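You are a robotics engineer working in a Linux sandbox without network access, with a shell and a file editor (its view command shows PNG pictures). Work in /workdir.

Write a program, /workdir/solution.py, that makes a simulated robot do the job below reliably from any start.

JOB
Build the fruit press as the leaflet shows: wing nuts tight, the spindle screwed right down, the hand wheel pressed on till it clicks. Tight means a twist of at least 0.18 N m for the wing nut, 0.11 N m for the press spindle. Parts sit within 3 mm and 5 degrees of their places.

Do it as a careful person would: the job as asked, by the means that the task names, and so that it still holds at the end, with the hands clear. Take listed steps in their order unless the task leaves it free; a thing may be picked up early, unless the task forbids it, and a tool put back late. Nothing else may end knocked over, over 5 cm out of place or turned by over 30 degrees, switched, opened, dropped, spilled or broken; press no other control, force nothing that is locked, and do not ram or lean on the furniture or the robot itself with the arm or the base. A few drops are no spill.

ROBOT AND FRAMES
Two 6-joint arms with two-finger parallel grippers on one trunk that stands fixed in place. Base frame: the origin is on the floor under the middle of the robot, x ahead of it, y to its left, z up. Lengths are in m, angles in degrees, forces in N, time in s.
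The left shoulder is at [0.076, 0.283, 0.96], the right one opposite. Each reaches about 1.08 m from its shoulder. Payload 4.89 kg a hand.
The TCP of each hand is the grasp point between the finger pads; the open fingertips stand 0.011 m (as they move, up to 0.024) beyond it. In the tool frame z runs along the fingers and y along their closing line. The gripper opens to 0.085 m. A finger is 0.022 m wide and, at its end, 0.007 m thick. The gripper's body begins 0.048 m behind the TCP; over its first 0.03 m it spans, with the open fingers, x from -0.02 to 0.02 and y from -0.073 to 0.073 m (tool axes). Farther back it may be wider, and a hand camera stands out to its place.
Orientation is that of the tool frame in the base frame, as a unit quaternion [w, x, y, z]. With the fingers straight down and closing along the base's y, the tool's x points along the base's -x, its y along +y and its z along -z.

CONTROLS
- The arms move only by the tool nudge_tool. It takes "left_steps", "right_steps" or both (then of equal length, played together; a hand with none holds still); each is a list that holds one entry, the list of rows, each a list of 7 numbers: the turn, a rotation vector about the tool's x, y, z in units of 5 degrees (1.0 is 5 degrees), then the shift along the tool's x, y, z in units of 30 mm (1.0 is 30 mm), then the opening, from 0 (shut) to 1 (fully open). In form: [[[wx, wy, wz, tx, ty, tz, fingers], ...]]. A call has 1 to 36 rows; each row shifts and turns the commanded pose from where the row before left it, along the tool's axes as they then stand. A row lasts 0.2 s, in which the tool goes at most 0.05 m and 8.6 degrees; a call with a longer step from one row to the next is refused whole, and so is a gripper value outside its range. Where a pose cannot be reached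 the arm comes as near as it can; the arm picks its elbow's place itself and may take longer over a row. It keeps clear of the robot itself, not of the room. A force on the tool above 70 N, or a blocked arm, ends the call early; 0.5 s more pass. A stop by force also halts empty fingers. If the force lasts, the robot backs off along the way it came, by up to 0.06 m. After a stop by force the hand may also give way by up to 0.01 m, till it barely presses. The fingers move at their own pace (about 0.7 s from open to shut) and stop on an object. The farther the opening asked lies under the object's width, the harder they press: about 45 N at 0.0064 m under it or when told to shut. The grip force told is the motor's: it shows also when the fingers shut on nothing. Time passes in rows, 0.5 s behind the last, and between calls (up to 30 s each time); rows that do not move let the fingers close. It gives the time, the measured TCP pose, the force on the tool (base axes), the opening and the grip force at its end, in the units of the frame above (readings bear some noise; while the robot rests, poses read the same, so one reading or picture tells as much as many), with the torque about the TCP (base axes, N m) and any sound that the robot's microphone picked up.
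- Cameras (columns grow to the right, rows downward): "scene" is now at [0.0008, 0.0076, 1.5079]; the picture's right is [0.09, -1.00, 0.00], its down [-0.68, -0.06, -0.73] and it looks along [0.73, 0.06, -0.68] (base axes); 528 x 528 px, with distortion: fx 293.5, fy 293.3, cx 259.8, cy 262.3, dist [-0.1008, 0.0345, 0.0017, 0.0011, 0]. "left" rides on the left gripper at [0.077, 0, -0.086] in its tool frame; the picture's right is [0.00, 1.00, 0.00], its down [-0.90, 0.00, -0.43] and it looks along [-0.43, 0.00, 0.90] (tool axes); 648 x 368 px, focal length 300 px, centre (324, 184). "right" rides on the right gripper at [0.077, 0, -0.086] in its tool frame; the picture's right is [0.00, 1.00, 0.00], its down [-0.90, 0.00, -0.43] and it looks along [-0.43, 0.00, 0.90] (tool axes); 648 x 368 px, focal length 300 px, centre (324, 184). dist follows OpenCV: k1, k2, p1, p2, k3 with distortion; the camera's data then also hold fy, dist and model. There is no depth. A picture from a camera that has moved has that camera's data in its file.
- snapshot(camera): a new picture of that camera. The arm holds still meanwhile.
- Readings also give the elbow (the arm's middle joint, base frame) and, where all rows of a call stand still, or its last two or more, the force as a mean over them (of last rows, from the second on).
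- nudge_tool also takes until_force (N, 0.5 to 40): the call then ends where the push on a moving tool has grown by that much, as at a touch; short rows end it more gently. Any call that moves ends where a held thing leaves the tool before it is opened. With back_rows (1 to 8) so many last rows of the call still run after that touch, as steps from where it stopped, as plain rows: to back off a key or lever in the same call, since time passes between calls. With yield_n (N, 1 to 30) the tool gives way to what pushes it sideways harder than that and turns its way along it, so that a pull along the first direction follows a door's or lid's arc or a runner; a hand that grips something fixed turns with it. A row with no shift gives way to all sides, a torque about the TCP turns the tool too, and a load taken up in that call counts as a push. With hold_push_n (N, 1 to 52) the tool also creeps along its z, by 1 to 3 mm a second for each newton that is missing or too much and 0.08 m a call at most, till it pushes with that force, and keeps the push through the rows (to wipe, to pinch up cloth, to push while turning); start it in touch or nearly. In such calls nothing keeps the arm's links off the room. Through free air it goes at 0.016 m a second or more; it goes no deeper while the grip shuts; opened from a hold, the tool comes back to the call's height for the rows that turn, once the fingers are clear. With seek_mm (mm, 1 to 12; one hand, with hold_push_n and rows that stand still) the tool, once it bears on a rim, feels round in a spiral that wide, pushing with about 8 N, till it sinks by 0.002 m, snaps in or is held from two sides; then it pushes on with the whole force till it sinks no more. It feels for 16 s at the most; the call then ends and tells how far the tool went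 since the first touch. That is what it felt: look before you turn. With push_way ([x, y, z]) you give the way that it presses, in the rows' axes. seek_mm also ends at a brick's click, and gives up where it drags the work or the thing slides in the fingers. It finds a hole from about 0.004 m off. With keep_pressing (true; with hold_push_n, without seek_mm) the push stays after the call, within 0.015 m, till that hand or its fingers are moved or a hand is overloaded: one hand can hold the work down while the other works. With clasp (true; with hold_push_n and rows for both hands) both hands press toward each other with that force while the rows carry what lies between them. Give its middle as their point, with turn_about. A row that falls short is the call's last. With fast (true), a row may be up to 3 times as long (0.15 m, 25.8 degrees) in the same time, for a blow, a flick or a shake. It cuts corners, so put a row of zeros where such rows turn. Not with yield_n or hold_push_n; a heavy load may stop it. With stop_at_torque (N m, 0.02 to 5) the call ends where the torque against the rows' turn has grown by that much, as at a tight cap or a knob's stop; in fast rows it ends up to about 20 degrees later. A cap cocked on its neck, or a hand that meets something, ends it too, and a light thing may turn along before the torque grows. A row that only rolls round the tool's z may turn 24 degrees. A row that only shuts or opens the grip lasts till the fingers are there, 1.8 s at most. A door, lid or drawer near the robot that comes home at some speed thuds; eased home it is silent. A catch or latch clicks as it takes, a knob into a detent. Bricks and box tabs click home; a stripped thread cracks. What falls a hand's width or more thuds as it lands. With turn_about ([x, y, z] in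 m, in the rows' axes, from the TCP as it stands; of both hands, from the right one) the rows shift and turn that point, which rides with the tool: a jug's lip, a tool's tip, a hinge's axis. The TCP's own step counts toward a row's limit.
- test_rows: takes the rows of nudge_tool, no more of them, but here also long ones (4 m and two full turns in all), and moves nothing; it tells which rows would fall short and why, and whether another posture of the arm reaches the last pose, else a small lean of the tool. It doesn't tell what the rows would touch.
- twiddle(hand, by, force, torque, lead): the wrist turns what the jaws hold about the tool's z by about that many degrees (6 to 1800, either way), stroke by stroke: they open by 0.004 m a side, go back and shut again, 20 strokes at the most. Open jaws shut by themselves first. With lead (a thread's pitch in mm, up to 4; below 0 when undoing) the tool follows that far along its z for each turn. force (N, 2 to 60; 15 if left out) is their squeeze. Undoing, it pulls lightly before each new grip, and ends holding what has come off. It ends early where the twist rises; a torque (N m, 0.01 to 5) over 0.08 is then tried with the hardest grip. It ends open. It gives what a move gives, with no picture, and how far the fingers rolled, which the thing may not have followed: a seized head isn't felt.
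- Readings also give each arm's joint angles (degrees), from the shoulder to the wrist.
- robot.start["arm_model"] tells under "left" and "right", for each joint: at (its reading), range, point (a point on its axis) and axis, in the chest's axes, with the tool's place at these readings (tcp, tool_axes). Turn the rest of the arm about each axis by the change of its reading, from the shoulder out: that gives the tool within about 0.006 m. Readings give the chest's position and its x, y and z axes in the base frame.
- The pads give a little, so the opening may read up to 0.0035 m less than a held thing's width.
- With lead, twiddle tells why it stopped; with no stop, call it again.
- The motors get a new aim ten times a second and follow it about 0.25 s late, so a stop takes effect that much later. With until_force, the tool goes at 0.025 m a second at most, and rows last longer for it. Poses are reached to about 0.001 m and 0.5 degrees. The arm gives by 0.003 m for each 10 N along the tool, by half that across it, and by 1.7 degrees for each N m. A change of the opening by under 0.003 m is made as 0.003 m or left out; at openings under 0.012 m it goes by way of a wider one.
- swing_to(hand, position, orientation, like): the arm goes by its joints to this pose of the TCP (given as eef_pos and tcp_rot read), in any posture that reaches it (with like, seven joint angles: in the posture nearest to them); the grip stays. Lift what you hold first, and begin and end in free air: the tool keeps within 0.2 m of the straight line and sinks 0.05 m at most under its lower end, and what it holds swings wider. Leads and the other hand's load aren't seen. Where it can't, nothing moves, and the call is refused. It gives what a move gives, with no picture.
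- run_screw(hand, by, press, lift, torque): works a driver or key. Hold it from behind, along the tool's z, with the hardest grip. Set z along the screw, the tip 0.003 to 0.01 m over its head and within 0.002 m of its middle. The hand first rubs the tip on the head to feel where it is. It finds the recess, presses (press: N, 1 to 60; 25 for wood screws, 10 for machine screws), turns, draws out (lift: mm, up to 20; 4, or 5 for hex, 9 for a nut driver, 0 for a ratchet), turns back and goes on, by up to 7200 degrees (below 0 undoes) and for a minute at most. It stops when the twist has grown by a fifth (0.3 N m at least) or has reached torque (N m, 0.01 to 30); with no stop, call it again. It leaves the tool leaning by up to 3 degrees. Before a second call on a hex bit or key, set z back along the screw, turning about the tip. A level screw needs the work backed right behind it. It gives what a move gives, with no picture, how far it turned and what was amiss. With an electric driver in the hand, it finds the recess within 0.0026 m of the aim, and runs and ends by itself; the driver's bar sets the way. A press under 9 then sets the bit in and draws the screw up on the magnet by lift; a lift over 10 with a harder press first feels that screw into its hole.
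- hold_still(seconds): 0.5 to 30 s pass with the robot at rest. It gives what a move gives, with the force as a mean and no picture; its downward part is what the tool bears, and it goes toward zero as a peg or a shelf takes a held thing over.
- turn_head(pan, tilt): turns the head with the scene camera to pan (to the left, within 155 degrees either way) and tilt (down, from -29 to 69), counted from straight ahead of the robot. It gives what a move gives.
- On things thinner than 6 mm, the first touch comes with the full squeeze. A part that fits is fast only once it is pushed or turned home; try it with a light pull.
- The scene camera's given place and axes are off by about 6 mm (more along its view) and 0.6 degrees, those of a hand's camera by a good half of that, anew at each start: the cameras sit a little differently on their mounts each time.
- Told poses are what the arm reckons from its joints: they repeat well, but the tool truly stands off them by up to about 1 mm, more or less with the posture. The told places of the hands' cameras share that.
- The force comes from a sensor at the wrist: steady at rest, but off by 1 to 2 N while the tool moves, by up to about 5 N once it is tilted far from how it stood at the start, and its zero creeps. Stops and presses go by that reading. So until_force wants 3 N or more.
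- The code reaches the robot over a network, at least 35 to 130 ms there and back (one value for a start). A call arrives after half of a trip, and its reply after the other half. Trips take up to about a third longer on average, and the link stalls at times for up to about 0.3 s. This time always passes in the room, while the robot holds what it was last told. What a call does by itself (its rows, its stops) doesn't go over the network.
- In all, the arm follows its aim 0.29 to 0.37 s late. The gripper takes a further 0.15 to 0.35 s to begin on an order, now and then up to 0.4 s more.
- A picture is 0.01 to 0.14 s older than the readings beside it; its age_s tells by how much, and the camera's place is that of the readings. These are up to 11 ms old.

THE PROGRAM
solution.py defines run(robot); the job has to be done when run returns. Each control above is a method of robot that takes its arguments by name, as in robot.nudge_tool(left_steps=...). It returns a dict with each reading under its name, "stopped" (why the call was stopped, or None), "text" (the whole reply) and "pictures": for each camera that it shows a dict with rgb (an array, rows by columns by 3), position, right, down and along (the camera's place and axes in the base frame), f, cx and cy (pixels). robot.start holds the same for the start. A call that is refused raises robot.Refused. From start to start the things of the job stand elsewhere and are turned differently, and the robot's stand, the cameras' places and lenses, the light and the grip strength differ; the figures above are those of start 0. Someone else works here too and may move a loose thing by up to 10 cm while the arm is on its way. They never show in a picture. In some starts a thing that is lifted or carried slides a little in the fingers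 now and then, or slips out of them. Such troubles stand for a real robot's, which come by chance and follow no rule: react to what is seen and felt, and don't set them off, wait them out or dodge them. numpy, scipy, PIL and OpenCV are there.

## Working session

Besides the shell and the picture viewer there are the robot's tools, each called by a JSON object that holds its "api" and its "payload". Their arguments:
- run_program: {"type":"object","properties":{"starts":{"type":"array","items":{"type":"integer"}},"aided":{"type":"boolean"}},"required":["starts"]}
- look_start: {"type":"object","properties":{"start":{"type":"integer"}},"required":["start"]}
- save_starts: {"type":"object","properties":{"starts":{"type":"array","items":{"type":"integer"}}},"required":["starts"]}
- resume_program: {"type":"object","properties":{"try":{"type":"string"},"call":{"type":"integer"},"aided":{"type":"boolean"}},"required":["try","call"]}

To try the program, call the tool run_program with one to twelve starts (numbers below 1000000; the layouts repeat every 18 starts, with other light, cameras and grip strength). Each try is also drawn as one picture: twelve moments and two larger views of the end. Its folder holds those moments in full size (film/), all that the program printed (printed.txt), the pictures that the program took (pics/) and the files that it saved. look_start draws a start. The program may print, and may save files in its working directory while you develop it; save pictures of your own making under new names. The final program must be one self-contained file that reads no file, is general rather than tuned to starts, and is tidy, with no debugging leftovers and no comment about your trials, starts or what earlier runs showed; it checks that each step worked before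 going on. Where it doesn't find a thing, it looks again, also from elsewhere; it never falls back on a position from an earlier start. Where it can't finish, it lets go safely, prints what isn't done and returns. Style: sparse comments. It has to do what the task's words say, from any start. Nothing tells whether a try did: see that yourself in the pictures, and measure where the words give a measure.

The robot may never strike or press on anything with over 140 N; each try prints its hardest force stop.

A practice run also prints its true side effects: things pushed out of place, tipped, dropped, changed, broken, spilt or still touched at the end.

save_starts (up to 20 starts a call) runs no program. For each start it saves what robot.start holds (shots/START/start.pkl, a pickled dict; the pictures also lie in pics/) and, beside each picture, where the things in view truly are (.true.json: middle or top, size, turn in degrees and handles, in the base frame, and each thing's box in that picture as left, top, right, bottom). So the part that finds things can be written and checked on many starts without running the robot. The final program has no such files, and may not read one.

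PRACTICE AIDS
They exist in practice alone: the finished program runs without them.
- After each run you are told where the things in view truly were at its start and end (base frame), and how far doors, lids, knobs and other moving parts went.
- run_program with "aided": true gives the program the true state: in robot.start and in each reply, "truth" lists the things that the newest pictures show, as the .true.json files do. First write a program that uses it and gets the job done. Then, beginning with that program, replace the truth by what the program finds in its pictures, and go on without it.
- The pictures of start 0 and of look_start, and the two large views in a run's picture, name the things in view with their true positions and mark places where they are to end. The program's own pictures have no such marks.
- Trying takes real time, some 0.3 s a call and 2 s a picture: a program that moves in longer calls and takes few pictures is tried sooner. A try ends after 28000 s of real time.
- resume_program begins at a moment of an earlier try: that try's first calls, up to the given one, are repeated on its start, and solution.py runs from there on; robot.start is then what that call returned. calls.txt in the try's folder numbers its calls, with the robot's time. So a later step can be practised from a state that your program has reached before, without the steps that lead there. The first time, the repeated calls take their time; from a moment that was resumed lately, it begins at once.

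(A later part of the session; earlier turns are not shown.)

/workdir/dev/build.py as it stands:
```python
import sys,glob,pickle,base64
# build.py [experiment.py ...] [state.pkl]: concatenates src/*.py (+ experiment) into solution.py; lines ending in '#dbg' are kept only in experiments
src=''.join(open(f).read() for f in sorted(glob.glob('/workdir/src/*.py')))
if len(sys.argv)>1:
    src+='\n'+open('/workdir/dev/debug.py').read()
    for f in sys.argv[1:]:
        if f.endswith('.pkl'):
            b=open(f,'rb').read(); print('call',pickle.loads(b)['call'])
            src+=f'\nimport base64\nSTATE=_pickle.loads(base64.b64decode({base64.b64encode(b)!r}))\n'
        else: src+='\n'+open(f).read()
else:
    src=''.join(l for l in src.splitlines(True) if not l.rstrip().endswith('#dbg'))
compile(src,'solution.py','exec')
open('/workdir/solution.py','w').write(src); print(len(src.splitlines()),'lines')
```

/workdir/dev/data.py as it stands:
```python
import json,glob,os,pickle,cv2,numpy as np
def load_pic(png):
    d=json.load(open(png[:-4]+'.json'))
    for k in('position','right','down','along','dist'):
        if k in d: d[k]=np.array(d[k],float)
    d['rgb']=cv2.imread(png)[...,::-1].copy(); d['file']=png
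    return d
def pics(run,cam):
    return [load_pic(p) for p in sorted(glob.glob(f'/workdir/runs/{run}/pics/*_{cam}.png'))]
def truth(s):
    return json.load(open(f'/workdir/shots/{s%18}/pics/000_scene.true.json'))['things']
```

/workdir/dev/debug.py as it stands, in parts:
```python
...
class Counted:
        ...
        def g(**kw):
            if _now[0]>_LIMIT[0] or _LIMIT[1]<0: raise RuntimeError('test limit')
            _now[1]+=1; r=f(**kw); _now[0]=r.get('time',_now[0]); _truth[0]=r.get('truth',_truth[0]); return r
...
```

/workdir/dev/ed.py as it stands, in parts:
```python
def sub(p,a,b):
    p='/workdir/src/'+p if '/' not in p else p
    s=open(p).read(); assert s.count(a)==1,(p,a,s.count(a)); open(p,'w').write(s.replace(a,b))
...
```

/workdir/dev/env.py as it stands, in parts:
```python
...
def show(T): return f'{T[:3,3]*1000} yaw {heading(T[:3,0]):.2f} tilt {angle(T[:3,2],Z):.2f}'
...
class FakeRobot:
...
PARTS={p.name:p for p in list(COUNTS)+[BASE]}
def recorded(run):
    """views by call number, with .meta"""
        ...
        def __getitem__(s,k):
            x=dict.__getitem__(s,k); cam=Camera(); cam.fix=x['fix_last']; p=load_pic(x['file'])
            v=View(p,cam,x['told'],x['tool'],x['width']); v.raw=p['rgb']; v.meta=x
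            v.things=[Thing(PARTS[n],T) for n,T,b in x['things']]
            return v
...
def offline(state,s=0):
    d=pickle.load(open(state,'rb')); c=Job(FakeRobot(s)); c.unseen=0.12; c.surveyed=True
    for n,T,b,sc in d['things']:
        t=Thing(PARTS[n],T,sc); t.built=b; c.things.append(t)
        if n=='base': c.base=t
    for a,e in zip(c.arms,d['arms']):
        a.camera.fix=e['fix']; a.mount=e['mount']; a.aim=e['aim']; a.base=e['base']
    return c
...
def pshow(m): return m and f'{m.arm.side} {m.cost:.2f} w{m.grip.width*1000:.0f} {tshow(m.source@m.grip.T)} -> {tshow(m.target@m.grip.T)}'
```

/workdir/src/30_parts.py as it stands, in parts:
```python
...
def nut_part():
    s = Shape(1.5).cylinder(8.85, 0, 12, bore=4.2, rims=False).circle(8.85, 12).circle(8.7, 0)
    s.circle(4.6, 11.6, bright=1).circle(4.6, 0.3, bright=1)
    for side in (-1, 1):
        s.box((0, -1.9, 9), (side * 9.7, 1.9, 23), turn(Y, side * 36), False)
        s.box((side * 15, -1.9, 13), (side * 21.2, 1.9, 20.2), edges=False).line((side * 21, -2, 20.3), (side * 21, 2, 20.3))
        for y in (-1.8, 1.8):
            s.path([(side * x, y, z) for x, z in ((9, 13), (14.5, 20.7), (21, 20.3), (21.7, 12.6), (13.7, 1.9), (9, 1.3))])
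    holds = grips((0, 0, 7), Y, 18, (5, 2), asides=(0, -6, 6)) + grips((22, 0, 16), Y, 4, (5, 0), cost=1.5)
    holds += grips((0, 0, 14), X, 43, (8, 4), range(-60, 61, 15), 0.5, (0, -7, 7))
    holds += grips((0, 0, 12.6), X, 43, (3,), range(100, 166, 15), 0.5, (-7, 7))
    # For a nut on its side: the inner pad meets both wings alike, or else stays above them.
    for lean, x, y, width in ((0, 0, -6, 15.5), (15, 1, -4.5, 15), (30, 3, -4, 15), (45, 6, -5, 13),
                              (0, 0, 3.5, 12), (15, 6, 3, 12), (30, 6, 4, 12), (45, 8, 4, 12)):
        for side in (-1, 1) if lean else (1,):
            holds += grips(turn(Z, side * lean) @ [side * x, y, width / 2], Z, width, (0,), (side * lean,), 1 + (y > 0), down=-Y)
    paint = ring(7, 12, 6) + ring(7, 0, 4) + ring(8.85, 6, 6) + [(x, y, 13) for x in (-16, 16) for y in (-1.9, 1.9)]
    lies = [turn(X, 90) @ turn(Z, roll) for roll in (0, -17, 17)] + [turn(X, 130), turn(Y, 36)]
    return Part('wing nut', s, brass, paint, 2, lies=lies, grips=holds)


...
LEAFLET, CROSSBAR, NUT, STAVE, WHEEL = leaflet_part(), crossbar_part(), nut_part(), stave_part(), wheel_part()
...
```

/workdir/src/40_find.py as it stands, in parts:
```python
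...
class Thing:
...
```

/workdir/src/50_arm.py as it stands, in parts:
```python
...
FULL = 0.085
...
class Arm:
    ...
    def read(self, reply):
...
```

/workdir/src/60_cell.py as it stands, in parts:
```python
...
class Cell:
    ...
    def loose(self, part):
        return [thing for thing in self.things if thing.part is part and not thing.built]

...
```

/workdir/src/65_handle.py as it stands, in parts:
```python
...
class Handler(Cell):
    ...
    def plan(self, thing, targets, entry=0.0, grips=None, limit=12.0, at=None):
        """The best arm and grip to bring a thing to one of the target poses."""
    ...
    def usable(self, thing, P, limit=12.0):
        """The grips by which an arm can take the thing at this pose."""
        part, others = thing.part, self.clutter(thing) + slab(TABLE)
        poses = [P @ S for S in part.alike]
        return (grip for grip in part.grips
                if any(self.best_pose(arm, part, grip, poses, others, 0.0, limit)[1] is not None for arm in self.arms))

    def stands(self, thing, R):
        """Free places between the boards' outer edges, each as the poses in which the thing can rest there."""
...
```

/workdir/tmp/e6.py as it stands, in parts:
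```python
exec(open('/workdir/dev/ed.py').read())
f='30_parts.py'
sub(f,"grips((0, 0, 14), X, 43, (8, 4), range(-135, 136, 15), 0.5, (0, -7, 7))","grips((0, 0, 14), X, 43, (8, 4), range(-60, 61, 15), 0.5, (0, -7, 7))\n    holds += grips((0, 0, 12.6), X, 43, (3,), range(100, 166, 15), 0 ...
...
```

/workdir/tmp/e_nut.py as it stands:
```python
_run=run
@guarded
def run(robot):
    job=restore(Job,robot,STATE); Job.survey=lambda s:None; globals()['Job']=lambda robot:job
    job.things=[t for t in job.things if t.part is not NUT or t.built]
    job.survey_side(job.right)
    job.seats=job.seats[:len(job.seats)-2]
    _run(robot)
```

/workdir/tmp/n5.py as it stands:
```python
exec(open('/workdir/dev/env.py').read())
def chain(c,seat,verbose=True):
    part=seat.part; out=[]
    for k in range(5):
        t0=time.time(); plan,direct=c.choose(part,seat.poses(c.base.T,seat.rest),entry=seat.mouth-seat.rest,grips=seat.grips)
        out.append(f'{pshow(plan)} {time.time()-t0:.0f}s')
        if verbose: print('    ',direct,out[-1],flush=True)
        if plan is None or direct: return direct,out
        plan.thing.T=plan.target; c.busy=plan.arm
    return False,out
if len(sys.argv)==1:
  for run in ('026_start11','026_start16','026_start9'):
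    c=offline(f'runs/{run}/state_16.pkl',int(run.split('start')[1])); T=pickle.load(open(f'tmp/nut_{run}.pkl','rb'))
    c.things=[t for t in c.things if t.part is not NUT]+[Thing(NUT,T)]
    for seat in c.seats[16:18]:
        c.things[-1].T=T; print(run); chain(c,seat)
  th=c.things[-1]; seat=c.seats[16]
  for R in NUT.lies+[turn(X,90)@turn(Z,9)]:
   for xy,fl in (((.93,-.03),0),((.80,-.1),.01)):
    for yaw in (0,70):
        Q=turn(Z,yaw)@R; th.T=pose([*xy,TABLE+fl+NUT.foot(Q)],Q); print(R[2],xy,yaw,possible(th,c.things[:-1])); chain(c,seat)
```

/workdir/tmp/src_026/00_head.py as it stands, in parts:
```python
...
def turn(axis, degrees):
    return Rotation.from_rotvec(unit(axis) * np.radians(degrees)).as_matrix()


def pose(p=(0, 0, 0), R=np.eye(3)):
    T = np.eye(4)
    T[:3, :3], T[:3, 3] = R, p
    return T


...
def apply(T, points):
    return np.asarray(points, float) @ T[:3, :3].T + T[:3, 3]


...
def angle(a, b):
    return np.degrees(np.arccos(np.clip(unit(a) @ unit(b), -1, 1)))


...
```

```bash
cd /workdir; cat tmp/mc1.txt; cut -c1-190 runs/028_start9/log.txt | head -80
```

```text
3 [1004.  127.  740.] flat h0 dir100 ['NONE'] 0s
4 [946. 302. 740.] flat h0 dir115 ['s5.8 t20', 's3.0 t50', 'D0.1 t0'] 17s
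4 [976. 650. 740.] flat h0 dir69 ['s6.9 t20', 's3.4 t40', 'D0.1 t0'] 6s
4 [839. 304. 740.] flat h0 dir112 ['drag l t0 [30.  0.]', 's6.4 t10', 's3.3 t50', 'D0.1 t0'] 21s
1493 #645    trim right [ 1.29 -0.67  0.46] [0.   0.   0.12]
1509 #653    trim right [0.06 0.99 0.36] [ 0.14 -0.08 -0.  ]
1516 #657    trim right [ 0.02 -0.29  0.96] [-0.22 -0.13  0.22]
1520 #659    trim right [-0.5  -1.13 -0.24] [-0.24  0.1  -0.23]
1526 #663    trim right [-0.01  0.42  1.71] [0.26 0.03 0.19]
1526 #664   found 0 tray [807.6 -199.3 739.1] y0.0 t0.2 0.48
1526 #664   found 0 hand wheel [841.4 -275.9 750.9] y-0.0 t1.8 0.45
1548 #669    trim right [-0.75  0.25  1.  ] [-0.13 -0.09 -0.14]
1552 #672   confirm hand wheel [841.8 -275.0 750.7] y0.1 t0.2 0.63 no truth
1552 #672   found 0 spindle [842.1 -177.1 750.9] y-0.1 t1.6 0.37
1560 #675    trim right [-0.36 -0.93 -0.26] [0.14 0.22 0.18]
1569 #680   confirm spindle [842.6 -179.0 750.3] y-0.1 t0.5 0.43 no truth
1569 #680   found 1 wing nut [810.6 -52.6 748.6] y-173.3 t89.3 0.35
1594 #681    trim right [-1.5  1.9  0.4] [ 0.19 -0.17 -0.14]
1618 #690    trim left [-1.17 -0.46 -0.85] [ 0.04 -0.14 -0.07]
1618 #691   confirm wing nut [809.7 -52.9 749.4] y-172.1 t89.9 0.47 no truth
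1618 #691 checkpoint survey --------------------
1618 #691 plan wing nut stage left 6.43 w12 [809.9 -46.8 778.5] y7.9 t10.0 -> [766.8 -120.1 786.5] y30.0 t30.0
1648 #693   refit wing nut 0.72 0.75 | 0.87 0.88 [ 0.03 -0.23  0.01] [ 0.   -0.01  0.04] [ 0.43 -0.28  0.03] [-0.04 -0.1   1.22]
1648 #693   newest 0.74 n137 no truth
1652 #695   refit wing nut 0.71 0.72 | 0.85 0.85 [0.03 0.07 0.01] [-0.   -0.01  0.01] [0.15 0.06 0.05] [-0.06 -0.18  0.33]
1652 #695   newest 0.71 n138 no truth
1659 #698   shut 12.1 [-0.2  0.2  0.2] [-0.02 -0.02  0.  ] [-0.73  0.06  0.52] [ 0.06 -0.01  0.02]
1663 #699   lifted 12.1 False [-0.3 -0.3 -0.5] [ 0.05 -0.05 -0.03]
1663 #700   hold 0.63 | 0.81 0.84 0.81 n100 [-0.01 -0.05  0.22] [-0.02  0.14  0.1 ] no truth
1668 #701    trim left [1.1  0.9  0.58] [ 0.27  0.21 -0.16]
1678 #703   hold 0.62 | 0.84 0.79 0.84 n89 [-0.38 -0.23 -0.23] [-0.01 -0.04  0.03] no truth
1683 #706   bring [ 0.63 -0.28 -0.39] [ 0.25 -0.19 -0.39]
1685 #707    resync left [-0.29 -0.58  7.43] [-0.22  0.2   0.29] stopped in row 9 (left hand): the force on the tool changed by as much as was asked; the comman [ 0.6 -1.6  0.2]
1685 #707   sink 5 3 True [ 0.6 -1.6  0.2] [ 0.23 -0.03  0.07] z 19.8
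1700 #712    trim left [ 0.3  0.7 -1.5] [-0.14  0.08  0.03]
1714 #717    trim right [-0.07 -1.04  0.48] [0.25 0.07 0.03]
1718 #720   confirm wing nut [776.1 -121.9 758.3] y-149.5 t89.5 0.51 no truth
1718 #720 plan wing nut stage right 4.85 w15 [770.5 -116.8 778.3] y-149.3 t3.4 -> [762.5 -127.2 778.4] y-150.0 t15.0
1736 #721    trim right [ 0.15 -0.18  1.21] [-0.35 -0.05 -0.06]
1736 #722   refit wing nut 0.57 0.58 | 0.75 0.76 [ 0.28  0.1  -0.  ] [ 0.    0.   -0.03] [ 0.58  0.24 -0.06] [ 0.    0.02 -0.21]
1736 #722   newest 0.58 n152 no truth
1740 #724   refit wing nut 0.56 0.58 | 0.74 0.74 [0.4  0.25 0.01] [ 0.    0.01 -0.05] [ 0.65  0.37 -0.17] [ 0.05  0.1  -0.15]
1740 #724   newest 0.59 n149 no truth
1747 #727   shut 16.1 [ 0.1 -0.7  0.1] [0.09 0.02 0.  ] [-0.26  0.01  0.4 ] [ 0.23 -0.02 -0.08]
1751 #728   lifted 16.1 False [-0.4  0.4  0.8] [-0.06 -0.05 -0.04]
1751 #729   hold 0.44 | 0.66 0.70 0.68 n121 [-0.03 -0.39  0.23] [-0.01  0.36 -0.1 ] no truth
1759 #732   hold 0.49 | 0.65 0.66 0.65 n121 [-0.18 -0.04  0.02] [ 0.1   0.07 -0.2 ] no truth
1762 #733   bring [ 0.2   0.52 -0.15] [ 0.15 -0.27 -0.24]
1764 #734    resync right [ 0.26 -0.57  5.93] [-0.15  0.27  0.24] stopped in row 10 (right hand): the force on the tool changed by as much as was asked; the comm [ 1.3 -0.6 -0.2]
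1764 #734   sink 5 3 True [ 1.3 -0.6 -0.2] [ 0.11  0.14 -0.03] z 18.4
1770 #737    trim right [-1.03 -0.1   0.04] [ 0.14 -0.57 -0.12]
1788 #745   confirm wing nut [765.3 -135.0 758.6] y-149.3 t89.8 0.48 no truth
1788 #745 plan wing nut stage right 4.93 w15 [763.2 -127.4 778.5] y-149.2 t3.1 -> [740.2 -146.4 778.4] y-150.0 t15.0
1804 #747   refit wing nut 0.55 0.58 | 0.67 0.69 [-0.02 -0.08 -0.  ] [0.   0.   0.06] [ 0.18  0.05 -0.02] [0.02 0.01 1.19]
1804 #747   newest 0.58 n139 no truth
1808 #749   refit wing nut 0.59 0.61 | 0.72 0.73 [0.15 0.01 0.02] [0.   0.01 0.11] [0.21 0.07 0.08] [0.09 0.05 0.65]
1808 #749   newest 0.64 n134 no truth
1814 #751    trim right [-1.37  0.    1.01] [ 0.06  0.18 -0.61]
1815 #752   shut 16.1 [-0.2 -0.1 -0.1] [-0.01 -0.01 -0.01] [-1.37  0.    1.01] [ 0.07  0.19 -0.1 ]
1819 #753   lifted 16.1 False [ 0.3 -0.1 -0.6] [ 0.01  0.03 -0.03]
1819 #754   hold 0.57 | 0.73 0.74 0.73 n107 [-0.14 -0.53  0.12] [-0.04  0.04 -0.27] no truth
1827 #757   hold 0.57 | 0.74 0.57 0.74 n107 [-0.05 -0.03 -0.13] [ 0.01 -0.08 -0.12] no truth
1830 #758   bring [-0.08  0.07 -0.44] [ 0.   -0.06 -0.32]
1832 #759    resync right [ 0.27 -0.32  6.45] [-0.    0.06  0.32] stopped in row 10 (right hand): the force on the tool changed by as much as was asked; the comm [ 0.4  0.1 -0.5]
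1832 #759   sink 5 3 True [ 0.4  0.1 -0.5] [0.01 0.03 0.01] z 18.9
1856 #769    trim right [0.66 1.17 0.28] [-0.24  0.1   0.17]
1856 #770   confirm wing nut [744.9 -152.2 758.6] y-150.3 t89.6 0.47 no truth
1856 #770 plan wing nut stage right 4.70 w15 [739.5 -146.5 778.5] y-150.4 t2.5 -> [732.5 -157.2 778.4] y-150.0 t15.0
1871 #772   refit wing nut 0.58 0.59 | 0.74 0.75 [-0.05  0.22 -0.  ] [0. 0. 0.] [ 0.03  0.29 -0.06] [0.08 0.08 0.16]
1871 #772   newest 0.59 n151 no truth
1875 #774   refit wing nut 0.54 0.54 | 0.73 0.73 [ 0.1  -0.07 -0.01] [0.   0.   0.01] [ 0.76  0.36 -0.13] [0.03 0.19 0.16]
1875 #774   newest 0.55 n150 no truth
1881 #776    trim right [-0.14 -0.23  0.96] [ 0.34 -0.41 -0.17]
1882 #777   shut 16.5 [ 0.1 -0.2  0. ] [0.   0.   0.01] [-0.24 -0.43  0.16] [ 0.34 -0.41 -0.17]
1886 #778   lifted 16.5 False [-0.5  0.1 -0.7] [-0.02 -0.07 -0.03]
1886 #779   hold 0.39 | 0.60 0.65 0.63 n123 [-0.24 -0.22  0.17] [-0.02  0.46 -0.18] no truth
1894 #782   hold 0.39 | 0.57 0.55 0.58 n123 [-0.03 -0.02 -0.17] [ 0.05  0.01 -0.2 ] no truth
1897 #783   bring [-0.44  0.32  0.16] [ 0.01 -0.04 -0.28]
1900 #784    resync right [-0.58 -0.52  6.34] [-0.15  0.12  0.29] stopped in row 9 (right hand): the force on the tool changed by as much as was asked; the comma [ 1.9 -1.1  0.8]
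1900 #784   sink 5 3 True [ 1.9 -1.1  0.8] [ 0.2   0.26 -0.07] z 18.8
1912 #788    trim right [0.83 1.25 0.28] [ 0.12  0.1  -0.33]
1916 #790    trim right [ 0.1  -1.05 -0.02] [0.   0.   0.14]
1924 #795   confirm wing nut [734.9 -164.8 758.3] y-147.2 t89.5 0.47 no truth
1924 #795 plan wing nut stage right 4.81 w15 [732.3 -157.8 778.3] y32.6 t1.9 -> [714.9 -152.7 778.4] y-150.0 t15.0
```

```bash
cd /workdir; grep -E "plan|TROUBLE|confirm|Traceback|drag|clearing|NOT SE|checkpoint|found" runs/028_start9/log.txt | cut -c1-190 | tail -70; cat tmp/p.py | head -30
```

```text
1526 #664   found 0 hand wheel [841.4 -275.9 750.9] y-0.0 t1.8 0.45
1552 #672   confirm hand wheel [841.8 -275.0 750.7] y0.1 t0.2 0.63 no truth
1552 #672   found 0 spindle [842.1 -177.1 750.9] y-0.1 t1.6 0.37
1569 #680   confirm spindle [842.6 -179.0 750.3] y-0.1 t0.5 0.43 no truth
1569 #680   found 1 wing nut [810.6 -52.6 748.6] y-173.3 t89.3 0.35
1618 #691   confirm wing nut [809.7 -52.9 749.4] y-172.1 t89.9 0.47 no truth
1618 #691 checkpoint survey --------------------
1618 #691 plan wing nut stage left 6.43 w12 [809.9 -46.8 778.5] y7.9 t10.0 -> [766.8 -120.1 786.5] y30.0 t30.0
1718 #720   confirm wing nut [776.1 -121.9 758.3] y-149.5 t89.5 0.51 no truth
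1718 #720 plan wing nut stage right 4.85 w15 [770.5 -116.8 778.3] y-149.3 t3.4 -> [762.5 -127.2 778.4] y-150.0 t15.0
1788 #745   confirm wing nut [765.3 -135.0 758.6] y-149.3 t89.8 0.48 no truth
1788 #745 plan wing nut stage right 4.93 w15 [763.2 -127.4 778.5] y-149.2 t3.1 -> [740.2 -146.4 778.4] y-150.0 t15.0
1856 #770   confirm wing nut [744.9 -152.2 758.6] y-150.3 t89.6 0.47 no truth
1856 #770 plan wing nut stage right 4.70 w15 [739.5 -146.5 778.5] y-150.4 t2.5 -> [732.5 -157.2 778.4] y-150.0 t15.0
1924 #795   confirm wing nut [734.9 -164.8 758.3] y-147.2 t89.5 0.47 no truth
1924 #795 plan wing nut stage right 4.81 w15 [732.3 -157.8 778.3] y32.6 t1.9 -> [714.9 -152.7 778.4] y-150.0 t15.0
1994 #820   confirm wing nut [705.3 -149.3 759.1] y34.3 t88.0 0.48 no truth
1994 #820 plan wing nut stage right 4.63 w15 [708.3 -157.2 778.7] y-145.2 t3.7 -> [699.9 -167.7 778.4] y-150.0 t15.0
2062 #846   confirm wing nut [694.5 -161.8 759.0] y29.9 t88.0 0.52 no truth
2062 #846 plan wing nut stage right 4.74 w15 [699.8 -168.1 778.7] y-150.6 t2.6 -> [692.6 -186.9 778.4] y-150.0 t15.0
2090 #854 TROUBLE Mishap('the wing nut slipped')
2141 #881   found 0 tray [807.2 -199.6 739.2] y-0.2 t0.2 0.49
2141 #881   found 0 hand wheel [841.3 -275.0 750.7] y0.1 t0.8 0.43
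2163 #889   confirm hand wheel [841.8 -275.0 751.3] y0.1 t0.2 0.64 no truth
2163 #889   found 0 spindle [840.4 -178.9 750.7] y-0.0 t0.9 0.44
2179 #897   confirm spindle [842.4 -180.8 750.4] y0.0 t0.4 0.57 no truth
2179 #897   found 1 wing nut [694.7 -172.1 764.1] y30.3 t53.1 0.43
2206 #905   confirm wing nut [694.5 -172.3 764.3] y30.9 t53.2 0.53 no truth
2206 #905 plan wing nut stage right 5.52 w12 [705.8 -190.7 783.2] y-149.1 t36.8 -> [712.2 -183.0 786.8] y180.0 t0.0
2275 #932   confirm wing nut [708.9 -176.7 759.3] y0.7 t86.7 0.47 no truth
2275 #932 plan wing nut stage right 5.08 w15 [707.1 -185.4 778.7] y-178.5 t4.5 -> [731.4 -184.5 778.4] y180.0 t15.0
2339 #957   confirm wing nut [730.1 -176.4 758.3] y-0.1 t88.9 0.52 no truth
2339 #957 plan wing nut stage right 5.12 w12 [738.7 -183.0 784.8] y179.9 t18.0 -> [742.2 -198.0 786.8] y180.0 t0.0
2404 #983   confirm wing nut [738.4 -191.6 758.5] y1.0 t89.0 0.44 no truth
2404 #983 plan wing nut stage right 4.98 w15 [736.5 -199.5 778.2] y-178.8 t3.3 -> [761.4 -199.5 778.4] y180.0 t15.0
2471 #1009   confirm wing nut [760.6 -191.0 758.4] y-1.0 t89.7 0.47 no truth
2471 #1009 plan wing nut stage right 5.10 w15 [762.6 -198.6 778.3] y178.9 t3.2 -> [753.0 -199.5 778.4] y-180.0 t15.0
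2539 #1036   confirm wing nut [753.1 -191.8 758.9] y3.3 t88.0 0.46 no truth
2539 #1036 plan wing nut stage right 4.96 w15 [751.5 -200.1 778.5] y-176.2 t3.7 -> [761.4 -199.5 778.4] y180.0 t15.0
2604 #1061   confirm wing nut [761.8 -192.3 759.0] y-5.3 t89.7 0.50 no truth
2604 #1061 plan wing nut stage right 5.03 w15 [763.3 -200.1 778.9] y174.6 t3.4 -> [753.0 -199.5 778.4] y-180.0 t15.0
2670 #1087   confirm wing nut [754.4 -191.6 758.5] y2.0 t88.4 0.46 no truth
2670 #1087 TROUBLE Mishap('the wing nut could not be taken')
2725 #1113   found 0 tray [807.6 -199.8 739.6] y-0.2 t0.5 0.47
2725 #1113   found 0 spindle [842.1 -177.9 750.6] y-0.0 t0.7 0.48
2725 #1113   found 0 hand wheel [841.1 -274.7 750.9] y-0.0 t1.1 0.43
2747 #1121   confirm hand wheel [841.9 -274.9 751.2] y-0.0 t0.2 0.61 no truth
2747 #1121   found 1 wing nut [754.9 -191.4 758.4] y1.4 t87.5 0.36
2773 #1129   confirm wing nut [754.4 -191.5 758.5] y2.1 t88.7 0.46 no truth
2773 #1129 plan wing nut stage right 4.67 w15 [752.8 -199.6 778.2] y-177.5 t3.0 -> [730.0 -197.7 778.4] y-150.0 t15.0
2841 #1154   confirm wing nut [721.0 -194.0 758.9] y31.8 t88.8 0.47 no truth
2841 #1154 plan wing nut stage right 4.50 w15 [723.7 -201.6 778.6] y-147.8 t2.5 -> [715.0 -212.7 778.4] y-150.0 t15.0
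2907 #1179   confirm wing nut [703.4 -210.4 758.7] y36.9 t89.1 0.46 no truth
2907 #1179 plan wing nut stage right 4.42 w15 [706.5 -217.9 778.5] y-142.9 t3.1 -> [700.0 -227.7 778.4] y-150.0 t15.0
2973 #1204   confirm wing nut [695.5 -221.4 759.0] y27.1 t88.4 0.51 no truth
2973 #1204 plan wing nut stage right 4.53 w15 [700.7 -227.8 778.7] y-153.3 t2.8 -> [692.7 -246.9 778.4] y-150.0 t15.0
3040 #1231   confirm wing nut [689.6 -239.6 758.9] y32.5 t88.7 0.49 no truth
3040 #1231 plan wing nut stage right 4.38 w15 [692.1 -247.4 778.6] y-147.1 t3.5 -> [700.0 -242.7 778.4] y-150.0 t15.0
3107 #1257   confirm wing nut [695.7 -236.9 758.9] y28.7 t88.5 0.52 no truth
3107 #1257 plan wing nut stage right 4.52 w15 [701.1 -243.1 778.7] y-151.7 t2.8 -> [692.7 -246.9 778.4] y-150.0 t15.0
3172 #1282   confirm wing nut [689.5 -239.3 759.1] y31.9 t88.5 0.48 no truth
3172 #1282 plan wing nut stage right 4.36 w15 [692.1 -247.2 778.8] y-147.7 t3.1 -> [700.0 -242.7 778.4] y-150.0 t15.0
3242 #1308   confirm wing nut [695.8 -236.1 758.9] y27.8 t88.8 0.52 no truth
3242 #1308 TROUBLE Mishap('the wing nut could not be taken')
3296 #1334   found 0 tray [807.4 -199.4 739.3] y-0.0 t0.2 0.49
3296 #1334   found 0 hand wheel [841.5 -276.0 751.1] y0.0 t1.8 0.47
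3296 #1334   found 0 spindle [842.5 -177.2 750.9] y-0.0 t1.6 0.39
3309 #1335 Traceback (most recent call last):
    thing = self.confirm(thing, views) if part.grips and (thing.score < SURE or thing.upright < 0.99) else thing
  File "solution.py", line 1203, in confirm
exec(open('/workdir/dev/env.py').read())
# p.py run scale cols call... (o suffix: overlay)
R=recorded(sys.argv[1]); sc=float(sys.argv[2]); ims=[]
for a in sys.argv[4:]:
    k=max(x for x in R if x<=int(a.rstrip('o'))); v=R[k]
    items=[(t.part.shape,t.T) for t in v.things]+([(PARTS[v.meta['held']].shape,v.tool@v.meta['hold'])] if v.meta['held'] else [])
    im=draw(v,items if a.endswith('o') else [],sc,solids_of(v.things)); cv2.putText(im,str(k),(3,14),0,.5,(255,255,0),1); ims.append(im)
save(ims,int(sys.argv[3]))
```

```bash
cd /workdir; cat dev/env.py; cat tmp/n7.py; cat tmp/w.py
```

```text
import sys,glob,time
sys.path.insert(0,'/workdir/dev')
from data import *
def log(*a): pass
def versus(*a): pass
def diff(A,B): return f'{((B[:3,3]-A[:3,3])*1000).round(2)} {np.degrees(rotvec(B[:3,:3]@A[:3,:3].T)).round(2)}'
for _f in sorted(glob.glob('/workdir/src/*.py')):
    exec(compile(open(_f).read(),_f,'exec'),globals())
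np.set_printoptions(precision=4,suppress=True,linewidth=170)
_DOWN=np.diag([-1.,1.,-1.])
def mount_of(run,side):
    p=load_pic(f'/workdir/runs/{run}/pics/000_{side}.png'); s=int(run.split('start')[1])
    try:
        d=pickle.load(open(f'/workdir/shots/{s}/start.pkl','rb')); q=d[side+'_tcp_rot']
        tool=pose(d[side+'_eef_pos'],Rotation.from_quat([*q[1:],q[0]]).as_matrix())
        return inv(tool)@pose(p['position'],np.c_[p['right'],p['down'],p['along']])
    except FileNotFoundError:
        return pose([0.077,0,-0.086],np.array([[0,1,0],[-0.9035,0,-0.4286],[-0.4286,0,0.9035]]).T)
def views_of(run,side,cam=None,width=0.0853):
    cam=cam or Camera(); M=mount_of(run,side); out=[]
    for p in pics(run,side):
        C=pose(p['position'],np.c_[p['right'],p['down'],p['along']])
        v=View(p,cam,pose(C[:3,3],camera_axes(p)),C@inv(M),width); v.file=p['file']; v.raw=p['rgb']; out.append(v)
    return out
def draw(view,items,scale=3,clutter=None,crop=None,gain=1.0):
    im=cv2.resize(np.clip(view.raw*gain,0,255).astype('u1'),None,fx=scale,fy=scale,interpolation=cv2.INTER_CUBIC)
    cols=[(255,255,0),(0,255,255),(255,0,255),(255,60,60),(60,60,255),(0,255,0)]
    for k,(shape,T) in enumerate(items):
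        rows=shape.samples(apply(inv(T),view.T[:3,3])); pts=apply(T,rows[:,:3])
        pts=pts[view.sees(pts,clutter or Solids())]
        for u in (view.project(pts)+0.5)*scale-0.5:
            cv2.circle(im,(int(u[0]*16),int(u[1]*16)),12,cols[k%6],-1,cv2.LINE_AA,4)
    if crop is not None:
        c=(view.project(np.array(crop[0],float))*scale).astype(int); h=int(crop[1]*scale)
        im=cv2.copyMakeBorder(im,h,h,h,h,0); c=np.clip(c,0,view.size*scale).astype(int)
        im=im[c[1]:c[1]+2*h,c[0]:c[0]+2*h]
    return np.ascontiguousarray(im[::-1,::-1])
def save(ims,cols=2,name='/workdir/tmp/a.png'):
    ims=list(ims)
    h=max(i.shape[0] for i in ims);w=max(i.shape[1] for i in ims)
    ims=[cv2.copyMakeBorder(i,0,h-i.shape[0],0,w-i.shape[1],0) for i in ims]
    while len(ims)%cols: ims.append(np.zeros_like(ims[0]))
    cv2.imwrite(name,np.vstack([np.hstack(ims[i:i+cols]) for i in range(0,len(ims),cols)])[...,::-1])
def learn(make,params,T,views,free=None,sigma=(5,5,5,1,1,5),reaches=(3,2,2,1.5),clutter=None,camera=None):
    """joint fit of shape parameters (mm) and pose"""
    params=dict(params); free=free or list(params); clutter=clutter or Solids(); p0=dict(params)
    for reach in reaches:
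        S=make(**params); T=fit(S,T,views,sigma,clutter,(reach,),camera=camera).T
        hide=Solids.hide
        def allrows(sh,eye):
            Solids.hide=lambda s,e,p,slack=0:np.zeros(len(p),bool)
            r=sh.samples(eye); Solids.hide=hide; return r
        D=[make(**{**params,k:params[k]+0.002}) for k in free]
        J=[];R=[];W=[]
        for v in views:
            m=v.match(S,T,reach,clutter)
            if m is None: continue
            pts,n,off,w,_=m; g=v.slopes(pts,n); eye=apply(inv(T),v.T[:3,3])
            A=apply(T,allrows(S,eye)[:,:3])
            from scipy.spatial import cKDTree
            idx=cKDTree(A).query(pts)[1]
            cols=[]
            for d in D:
                B=apply(T,allrows(d,eye)[:,:3])
                cols.append(((B[idx]-A[idx])*g).sum(1)/0.002 if len(B)==len(A) else np.zeros(len(pts)))
            C=v.T
            extra=[-g@C[:3,:3]*MM,-np.cross(pts-C[:3,3],g)@C[:3,:3]*np.radians(1)] if camera else []
            J.append(np.c_[np.array(cols).T,g*MM,np.cross(pts-T[:3,3],g)*np.radians(1),*extra]);R.append(off);W.append(w)
        J=np.vstack(J);R=np.concatenate(R);W=np.concatenate(W)
        pr=np.r_[np.full(len(free),1/4.),1/np.array(sigma,float)**2,[1/9]*3*bool(camera),[1/.12]*3*bool(camera)]; st=np.zeros(J.shape[1])
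        for sc in np.geomspace(reach,0.5,6):
            w=W/(1+((R-J@st)/sc)**2)**2; st=np.linalg.solve(J.T@(J*w[:,None])+np.diag(pr),J.T@(w*R))
        for k,d in zip(free,st): params[k]+=d
        n=len(free); T=pose(T[:3,3]+st[n:n+3]*MM,from_rotvec(np.radians(st[n+3:n+6]))@T[:3,:3])
        if camera: camera.fix=camera.fix@pose(st[n+6:n+9]*MM,from_rotvec(np.radians(st[n+9:])))
    f=fit(make(**params),T,views,sigma,clutter,(2,))
    return {k:round(float(v),2) for k,v in params.items()},f
def show(T): return f'{T[:3,3]*1000} yaw {heading(T[:3,0]):.2f} tilt {angle(T[:3,2],Z):.2f}'
def ray_hit(v,uv,z):
    d=v.T[:3,:3]@np.r_[(np.array(uv,float)-v.centre)/v.f,1]; c=v.T[:3,3]; return c+d*(z-c[2])/d[2]
def triangulate(obs):
    A=np.zeros((3,3));b=np.zeros(3)
    for v,uv in obs:
        d=unit(v.T[:3,:3]@np.r_[(np.array(uv,float)-v.centre)/v.f,1]); M=np.eye(3)-np.outer(d,d); A+=M; b+=M@v.T[:3,3]
    return np.linalg.solve(A,b)
def plane(v,o,ex,ey,w,h,res=0.1,gain=1.0,step=5):
    """picture on the plane o + x ex + y ey, x in w, y in h (mm), with a grid"""
    xs=np.arange(w[0],w[1],res); ys=np.arange(h[1],h[0],-res)
    Pp=np.array(o)+(xs[None,:,None]*np.array(ex)+ys[:,None,None]*np.array(ey))*MM
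    im=np.clip(cv2.remap(v.raw,v.project(Pp).astype('f4'),None,cv2.INTER_CUBIC)*gain,0,255).astype('u1')
    for gx in range(int(np.ceil(w[0]/step))*step,int(w[1]),step):
        for gy in range(int(np.ceil(h[0]/step))*step,int(h[1]),step):
            cv2.circle(im,(int((gx-w[0])/res),int((h[1]-gy)/res)),1,(0,255,255) if gx%10 or gy%10 else (255,0,255),-1)
    for gy in range(int(np.ceil(h[0]/10))*10,int(h[1]),10): cv2.putText(im,str(gy),(0,int((h[1]-gy)/res)+4),0,0.4,(255,255,0),1)
    for gx in range(int(np.ceil(w[0]/10))*10,int(w[1]),10): cv2.putText(im,str(gx),(int((gx-w[0])/res)-8,12),0,0.4,(255,255,0),1)
    return im
def side(v,o,w,h,res=0.1,gain=1.0):
    d=unit((np.array(o)-v.T[:3,3])*[1,1,0]); return plane(v,o,np.cross(d,Z),Z,(-w,w),h,res,gain)
def flip(uv,s=1): return (647-uv[0]/s,367-uv[1]/s)
def true_pose(t):
    """pose in my part frame (upright things only)"""
    return np.array(t['centre'])
def survey(s,side):
    V=views_of(f'004_start{s}',side); cam=V[0].camera
    b=[t for t in truth(s) if t['name']=='press base'][0]; R=turn(Z,b['yaw']+90)
    T=pose(np.r_[b['centre'][:2],.74]+R@[.0125,0,0],R)
    F=fit(BASE.shape,T,V[1:],(5,5,2,.01,.01,3),camera=cam,reaches=(10,8,5,3,2,2))
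    return V,F
class FakeRobot:
    Refused=Exception
    def __init__(self,s=0): self.start=pickle.load(open(f'/workdir/shots/{s}/start.pkl','rb'))
PARTS={p.name:p for p in list(COUNTS)+[BASE]}
def recorded(run):
    """views by call number, with .meta"""
    run=glob.glob(f'/workdir/runs/{run}*')[0]; metas=[]
    with open(run+'/views.pkl','rb') as f:
        while True:
            try: metas.append(pickle.load(f))
            except EOFError: break
    out={}
    for side in('left','right'):
        m=[x for x in metas if x['side']==side]
        if not m: continue
        files=sorted(glob.glob(f'{run}/pics/*_{side}.png'),key=lambda f:int(f.split('/')[-1].split('_')[0]))[-len(m):]
        for x,f in zip(m,files): x['file']=f; x['fix_last']=m[-1]['fix']; out[x['call']]=x
    class Lazy(dict):
        def __getitem__(s,k):
            x=dict.__getitem__(s,k); cam=Camera(); cam.fix=x['fix_last']; p=load_pic(x['file'])
            v=View(p,cam,x['told'],x['tool'],x['width']); v.raw=p['rgb']; v.meta=x
            v.things=[Thing(PARTS[n],T) for n,T,b in x['things']]
            return v
    return Lazy(sorted(out.items()))
def offline(state,s=0):
    d=pickle.load(open(state,'rb')); c=Job(FakeRobot(s)); c.unseen=0.12; c.surveyed=True
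    for n,T,b,sc in d['things']:
        t=Thing(PARTS[n],T,sc); t.built=b; c.things.append(t)
        if n=='base': c.base=t
    for a,e in zip(c.arms,d['arms']):
        a.camera.fix=e['fix']; a.mount=e['mount']; a.aim=e['aim']; a.base=e['base']
    return c
def tshow(T): return f'[{T[0,3]*1000:.0f} {T[1,3]*1000:.0f} {T[2,3]*1000:.0f}] y{heading(T[:3,0]):.0f} t{angle(T[:3,2],-Z):.0f}'
def pshow(m): return m and f'{m.arm.side} {m.cost:.2f} w{m.grip.width*1000:.0f} {tshow(m.source@m.grip.T)} -> {tshow(m.target@m.grip.T)}'
sys_argv=__import__('sys').argv; sys_argv.append('x')
exec(open('/workdir/tmp/n5.py').read().split("if len(sys.argv)==1")[0])
run='026_start9'
c=offline(f'runs/{run}/state_17.pkl',9); T=pickle.load(open(f'tmp/nut_{run}.pkl','rb')); keep=[t for t in c.things if t.part is not NUT or t.built]
Q=turn(Z,180-178)@turn(X,130)
for T in (pose([.8055,-.045,.7545],turn(Z,-178)@turn(X,130)),):
  c.things=keep+[Thing(NUT,T)]; th=c.things[-1]; print(T[2,:3],T[:3,2],NUT.foot(T[:3,:3]))
  chain(c,c.seats[17])
exec(open('/workdir/dev/env.py').read())
# w.py run x y z lo hi n half scale: crops of the n nearest views between calls lo..hi
R=recorded(sys.argv[1]); p=np.array([float(a) for a in sys.argv[2:5]])*MM; lo,hi,n,half=map(int,sys.argv[5:9]); sc=float(sys.argv[9]); V=[]
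for k in R:
    if lo<=k<=hi:
        v=R[k]; v.k=k
        if v.inside(v.project(p),10) and not v.fingers.hide(v.T[:3,3],p[None])[0]: V.append(v)
V=sorted(V,key=lambda v:np.linalg.norm(v.T[:3,3]-p)); print([(v.k,round(float(np.linalg.norm(v.T[:3,3]-p)),2)) for v in V])
ims=[]
for v in V[:n]:
    im=draw(v,[],sc,crop=(p,half)); cv2.putText(im,str(v.k),(3,14),0,.5,(255,255,0),1); ims.append(im)
save(ims,4)
```

```bash
cd /workdir; cat > tmp/n8.py <<'E'
exec(open('/workdir/dev/env.py').read())
c=offline('runs/028_start9/state_survey.pkl',9); c.busy=c.right; c.left.width=c.right.width=FULL
R=recorded('028_start9'); seat=c.seats[17]
for call in map(int,sys.argv[1:]):
    k=min(x for x in R if x>=call); meta=dict.__getitem__(R,k)
    c.things=[]
    for n,T,b in meta['things']:
        t=Thing(PARTS[n],T); t.built=b; c.things.append(t)
        if n=='base': c.base=t
    th=c.loose(NUT)[0]; print(call,show(th.T),th.T[2,:3])
    tg=seat.poses(c.base.T,seat.rest); t0=time.time()
    us=list(c.usable(th,th.T)); print('usable',[(round(g.width*1000),round(angle(g.T[:3,2],-Z)),round(g.cost,1)) for g in us])
    grips=[g for g in us if any(Z @ (S @ g.T)[:3, 2] < -0.4 for S in NUT.alike)]; print('upright-able',len(grips),time.time()-t0)
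    n=0
    for poses in itertools.islice(c.stands(th,np.eye(3)),25):
        ms=[c.plan(th,[P],grips=grips) for P in poses] if grips else []
        ms=[m for m in ms if m]
        if ms: 
            m=min(ms,key=lambda m:m.cost); print('  ',pshow(m),'|',pshow(c.plan(th,tg,limit=2.5,at=m.target,entry=.0045,grips=seat.grips)))
    P=th.T; foot=np.r_[apply(P, NUT.middle)[:2], apply(P, NUT.skin)[:, 2].min()]
    print('in place',pshow(c.plan(th,[pose(foot,turn(Z,a)) for a in range(0,180,30)])),time.time()-t0)
E
python tmp/n8.py 722 1285
```

```text
722 [ 776.0779 -121.9455  758.3476] yaw -149.47 tilt 89.50 [-0.3156  0.9489  0.0088]
usable [(15, 90, 1.2), (15, 90, 1.2), (15, 90, 1.5), (15, 90, 1.5), (13, 90, 1.8), (12, 90, 2.0), (12, 90, 2.0), (12, 90, 2.2), (12, 90, 2.2), (12, 90, 2.2), (12, 90, 2.2), (12, 90, 2.5), (12, 90, 2.5), (12, 90, 2.5), (12, 90, 2.5), (12, 90, 2.8), (12, 90, 2.8), (12, 90, 2.8)]
upright-able 0 0.1532421112060547
in place None 0.35773181915283203
1285 [ 689.5477 -239.0615  759.1058] yaw 31.87 tilt 91.55 [ 0.3044  0.9521 -0.027 ]
usable [(16, 90, 1.0), (16, 90, 1.0), (15, 90, 1.2), (15, 90, 1.2), (15, 90, 1.2), (15, 90, 1.2), (15, 90, 1.5), (15, 90, 1.5), (15, 90, 1.5), (15, 90, 1.5), (13, 90, 1.8), (13, 90, 1.8), (12, 90, 2.0), (12, 90, 2.0), (12, 90, 2.2), (12, 90, 2.2), (12, 90, 2.2), (12, 90, 2.2), (12, 90, 2.5), (12, 90, 2.5), (12, 90, 2.5), (12, 90, 2.5), (12, 90, 2.8), (12, 90, 2.8)]
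upright-able 0 0.09656071662902832
in place None 0.2639608383178711
```

```bash
cd /workdir; python tmp/p.py 028_start9 1 2 724o 749o 851o 1286o
```

```text
(no output)
```

```bash
cd /workdir; cat > tmp/e7.py <<'E'
exec(open('/workdir/dev/ed.py').read())
sub('30_parts',"""    # For a nut on its side: the inner pad meets both wings alike, or else stays above them.
""","""    # A nut on its side rolls onto one wing, whose tip the pad's lowest corner has to catch.
    for roll, lean, (low, cost) in itertools.product((-17.5, -9, 9, 17.5), (30, 45), ((7.3, 0.5), (6.4, 1.1))):
        depth, aside = low * math.sin(math.radians(lean)), 11 - low * math.cos(math.radians(lean))
        holds += grips((0, 0, 16.5), turn(Z, roll) @ X, 42.5, (depth,), (lean,), cost, (-aside, aside))
    # Along its axis, the inner pad meets both wings alike, or else stays above them.
""")
sub('30_parts',"for roll in (0, -17, 17)]","for roll in (17.5, -17.5, 0)]")
E
cat dev/ed.py; python tmp/e7.py; python tmp/n8.py 722 1285 | cut -c1-220 | head -40
```

```text
def sub(p,a,b):
    p='/workdir/src/'+p if '/' not in p else p
    s=open(p).read(); assert s.count(a)==1,(p,a,s.count(a)); open(p,'w').write(s.replace(a,b))
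def between(p,a,b,new):
    p='/workdir/src/'+p if '/' not in p else p
    s=open(p).read(); i=s.index(a); j=s.index(b,i); open(p,'w').write(s[:i]+new+s[j:])
722 [ 776.0779 -121.9455  758.3476] yaw -149.47 tilt 89.50 [-0.3156  0.9489  0.0088]
usable [(15, 90, 1.2), (15, 90, 1.2), (15, 90, 1.5), (15, 90, 1.5), (13, 90, 1.8), (12, 90, 2.0), (12, 90, 2.0), (12, 90, 2.2), (12, 90, 2.2), (12, 90, 2.2), (12, 90, 2.2), (12, 90, 2.5), (12, 90, 2.5), (12, 90, 2.5), (1
upright-able 0 0.14540863037109375
in place None 0.335324764251709
1285 [ 689.5477 -239.0615  759.1058] yaw 31.87 tilt 91.55 [ 0.3044  0.9521 -0.027 ]
usable [(16, 90, 1.0), (16, 90, 1.0), (15, 90, 1.2), (15, 90, 1.2), (15, 90, 1.2), (15, 90, 1.2), (15, 90, 1.5), (15, 90, 1.5), (15, 90, 1.5), (15, 90, 1.5), (13, 90, 1.8), (13, 90, 1.8), (12, 90, 2.0), (12, 90, 2.0), (1
upright-able 0 0.09208035469055176
in place None 0.24364948272705078Traceback (most recent call last):
  File "/workdir/tmp/e7.py", line 2, in <module>
    sub('30_parts',"""    # For a nut on its side: the inner pad meets both wings alike, or else stays above them.
    ~~~^^^^^^^^^^^^^^^^^^^^^^^^^^^^^^^^^^^^^^^^^^^^^^^^^^^^^^^^^^^^^^^^^^^^^^^^^^^^^^^^^^^^^^^^^^^^^^^^^^^^^^^^^^^
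    ""","""    # A nut on its side rolls onto one wing, whose tip the pad's lowest corner has to catch.
    ^^^^^^^^^^^^^^^^^^^^^^^^^^^^^^^^^^^^^^^^^^^^^^^^^^^^^^^^^^^^^^^^^^^^^^^^^^^^^^^^^^^^^^^^^^^^^^^^^^^
    ...<3 lines>...
        # Along its axis, the inner pad meets both wings alike, or else stays above them.
        ^^^^^^^^^^^^^^^^^^^^^^^^^^^^^^^^^^^^^^^^^^^^^^^^^^^^^^^^^^^^^^^^^^^^^^^^^^^^^^^^^
    """)
    ^^^^
  File "<string>", line 3, in sub
FileNotFoundError: [Errno 2] No such file or directory: '/workdir/src/30_parts'
```

```bash
cd /workdir; sed -i "s/'30_parts'/'30_parts.py'/" tmp/e7.py; python tmp/e7.py; sed -i "s/^    us=list(c.usable(th,th.T)); print.*/    us=list(c.usable(th,th.T))/" tmp/n8.py; python tmp/n8.py 722 1285 | cut -c1-220 | head -40
```

```text
722 [ 776.0779 -121.9455  758.3476] yaw -149.47 tilt 89.50 [-0.3156  0.9489  0.0088]
upright-able 6 0.29253673553466797
   right 2.68 w42 [760 -96 772] y-61 t59 -> [760 -116 780] y-163 t30 | left 0.59 w18 [773 -112 779] y90 t0 -> [845 221 952] y178 t0
   right 2.68 w42 [760 -96 772] y-61 t59 -> [745 -116 780] y-163 t30 | left 0.59 w18 [758 -112 779] y90 t0 -> [845 221 952] y178 t0
   right 2.68 w42 [760 -96 772] y-61 t59 -> [760 -131 780] y-163 t30 | left 0.59 w18 [773 -127 779] y90 t0 -> [845 221 952] y178 t0
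   right 2.68 w42 [760 -96 772] y-61 t59 -> [760 -101 780] y-163 t30 | left 0.59 w18 [773 -97 779] y90 t0 -> [845 221 952] y178 t0
   right 2.68 w42 [760 -96 772] y-61 t59 -> [775 -116 780] y-163 t30 | left 0.62 w18 [788 -112 779] y90 t0 -> [845 221 952] y178 t0
   right 2.68 w42 [760 -96 772] y-61 t59 -> [745 -131 780] y-163 t30 | left 0.59 w18 [758 -127 779] y90 t0 -> [845 221 952] y178 t0
   right 2.68 w42 [760 -96 772] y-61 t59 -> [745 -101 780] y-163 t30 | left 0.59 w18 [758 -97 779] y90 t0 -> [845 221 952] y178 t0
   right 2.68 w42 [760 -96 772] y-61 t59 -> [775 -101 780] y-163 t30 | left 0.59 w18 [788 -97 779] y90 t0 -> [845 221 952] y178 t0
   right 2.68 w42 [760 -96 772] y-61 t59 -> [730 -116 780] y-163 t30 | left 0.59 w18 [743 -112 779] y90 t0 -> [845 221 952] y178 t0
   right 2.71 w42 [760 -96 772] y-61 t59 -> [763 -73 780] y138 t30 | left 0.59 w18 [773 -82 779] y-150 t0 -> [845 221 952] y178 t0
   right 2.68 w42 [760 -96 772] y-61 t59 -> [730 -131 780] y-163 t30 | left 0.59 w18 [743 -127 779] y90 t0 -> [845 221 952] y178 t0
   right 2.68 w42 [760 -96 772] y-61 t59 -> [745 -146 780] y-163 t30 | left 0.59 w18 [758 -142 779] y90 t0 -> [845 221 952] y178 t0
   right 2.68 w42 [760 -96 772] y-61 t59 -> [730 -101 780] y-163 t30 | left 0.59 w18 [743 -97 779] y90 t0 -> [845 221 952] y178 t0
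   right 2.71 w42 [760 -96 772] y-61 t59 -> [748 -73 780] y138 t30 | left 0.59 w18 [758 -82 779] y-150 t0 -> [845 221 952] y178 t0
   right 2.71 w42 [760 -96 772] y-61 t59 -> [778 -73 780] y138 t30 | left 0.59 w18 [788 -82 779] y-150 t0 -> [845 221 952] y178 t0
   right 2.68 w42 [760 -96 772] y-61 t59 -> [790 -101 780] y-163 t30 | left 0.75 w18 [803 -97 779] y-90 t0 -> [845 221 952] y178 t0
   right 2.68 w42 [760 -96 772] y-61 t59 -> [730 -146 780] y-163 t30 | left 0.59 w18 [743 -142 779] y90 t0 -> [845 221 952] y178 t0
   right 2.71 w42 [760 -96 772] y-61 t59 -> [733 -73 780] y138 t30 | left 0.59 w18 [743 -82 779] y-150 t0 -> [845 221 952] y178 t0
   right 2.68 w42 [760 -96 772] y-61 t59 -> [715 -116 780] y-163 t30 | left 0.59 w18 [728 -112 779] y90 t0 -> [845 221 952] y178 t0
   right 2.73 w42 [760 -96 772] y-61 t59 -> [793 -73 780] y138 t30 | left 0.59 w18 [803 -82 779] y-150 t0 -> [845 221 952] y178 t0
   right 2.68 w42 [760 -96 772] y-61 t59 -> [715 -131 780] y-163 t30 | left 0.59 w18 [728 -127 779] y90 t0 -> [845 221 952] y178 t0
   right 2.68 w42 [760 -96 772] y-61 t59 -> [745 -161 780] y-163 t30 | left 0.68 w18 [758 -157 779] y90 t0 -> [845 221 952] y178 t0
   right 2.68 w42 [760 -96 772] y-61 t59 -> [715 -101 780] y-163 t30 | left 0.59 w18 [728 -97 779] y90 t0 -> [845 221 952] y178 t0
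   right 2.68 w42 [760 -96 772] y-61 t59 -> [715 -146 780] y-163 t30 | left 0.59 w18 [728 -142 779] y90 t0 -> [845 221 952] y178 t0
   right 2.68 w42 [760 -96 772] y-61 t59 -> [730 -161 780] y-163 t30 | left 0.59 w18 [743 -157 779] y90 t0 -> [845 221 952] y178 t0
in place right 2.68 w42 [760 -96 772] y-61 t59 -> [758 -117 780] y-163 t30 19.67701745033264
1285 [ 689.5477 -239.0615  759.1058] yaw 31.87 tilt 91.55 [ 0.3044  0.9521 -0.027 ]
upright-able 6 0.13358378410339355
   right 2.36 w42 [706 -265 772] y123 t62 -> [685 -250 780] y-168 t30 | left 1.00 w18 [696 -244 779] y-60 t10 -> [849 221 952] y178 t10
   right 2.37 w42 [706 -265 772] y123 t62 -> [670 -243 780] y162 t30 | left 0.76 w18 [683 -247 776] y90 t0 -> [845 221 949] y178 t0
   right 2.36 w42 [706 -265 772] y123 t62 -> [685 -235 780] y-168 t30 | left 0.76 w18 [698 -232 776] y120 t0 -> [845 221 949] y178 t0
   right 2.36 w42 [706 -265 772] y123 t62 -> [700 -250 780] y-168 t30 | left 1.02 w18 [711 -244 779] y-60 t10 -> [849 221 952] y178 t10
   right 2.37 w42 [706 -265 772] y123 t62 -> [670 -228 780] y162 t30 | left 0.60 w18 [683 -232 776] y90 t0 -> [845 221 949] y178 t0
   right 2.36 w42 [706 -265 772] y123 t62 -> [700 -235 780] y-168 t30 | left 1.02 w18 [711 -229 779] y-60 t10 -> [849 221 952] y178 t10
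   right 2.36 w42 [706 -265 772] y123 t62 -> [685 -220 780] y-168 t30 | left 0.59 w18 [698 -217 779] y120 t0 -> [845 221 952] y178 t0
   right 2.36 w42 [706 -265 772] y123 t62 -> [715 -250 780] y-168 t30 | left 1.03 w18 [726 -244 779] y-60 t10 -> [849 221 952] y178 t10
   right 2.37 w42 [706 -265 772] y123 t62 -> [670 -213 780] y162 t30 | left 0.58 w18 [683 -217 776] y90 t0 -> [845 221 949] y178 t0
   right 2.36 w42 [706 -265 772] y123 t62 -> [700 -220 780] y-168 t30 | left 0.77 w18 [713 -217 779] y120 t0 -> [845 221 952] y178 t0
```

```bash
cd /workdir; sed -i 's/^    job=restore(Job,robot,STATE)/    _LIMIT[:]=[2200,2]; job=restore(Job,robot,STATE)/' tmp/e_nut.py; python dev/build.py tmp/e_nut.py runs/026_start9/state_17.pkl
```

```text
call 639
2118 lines
```

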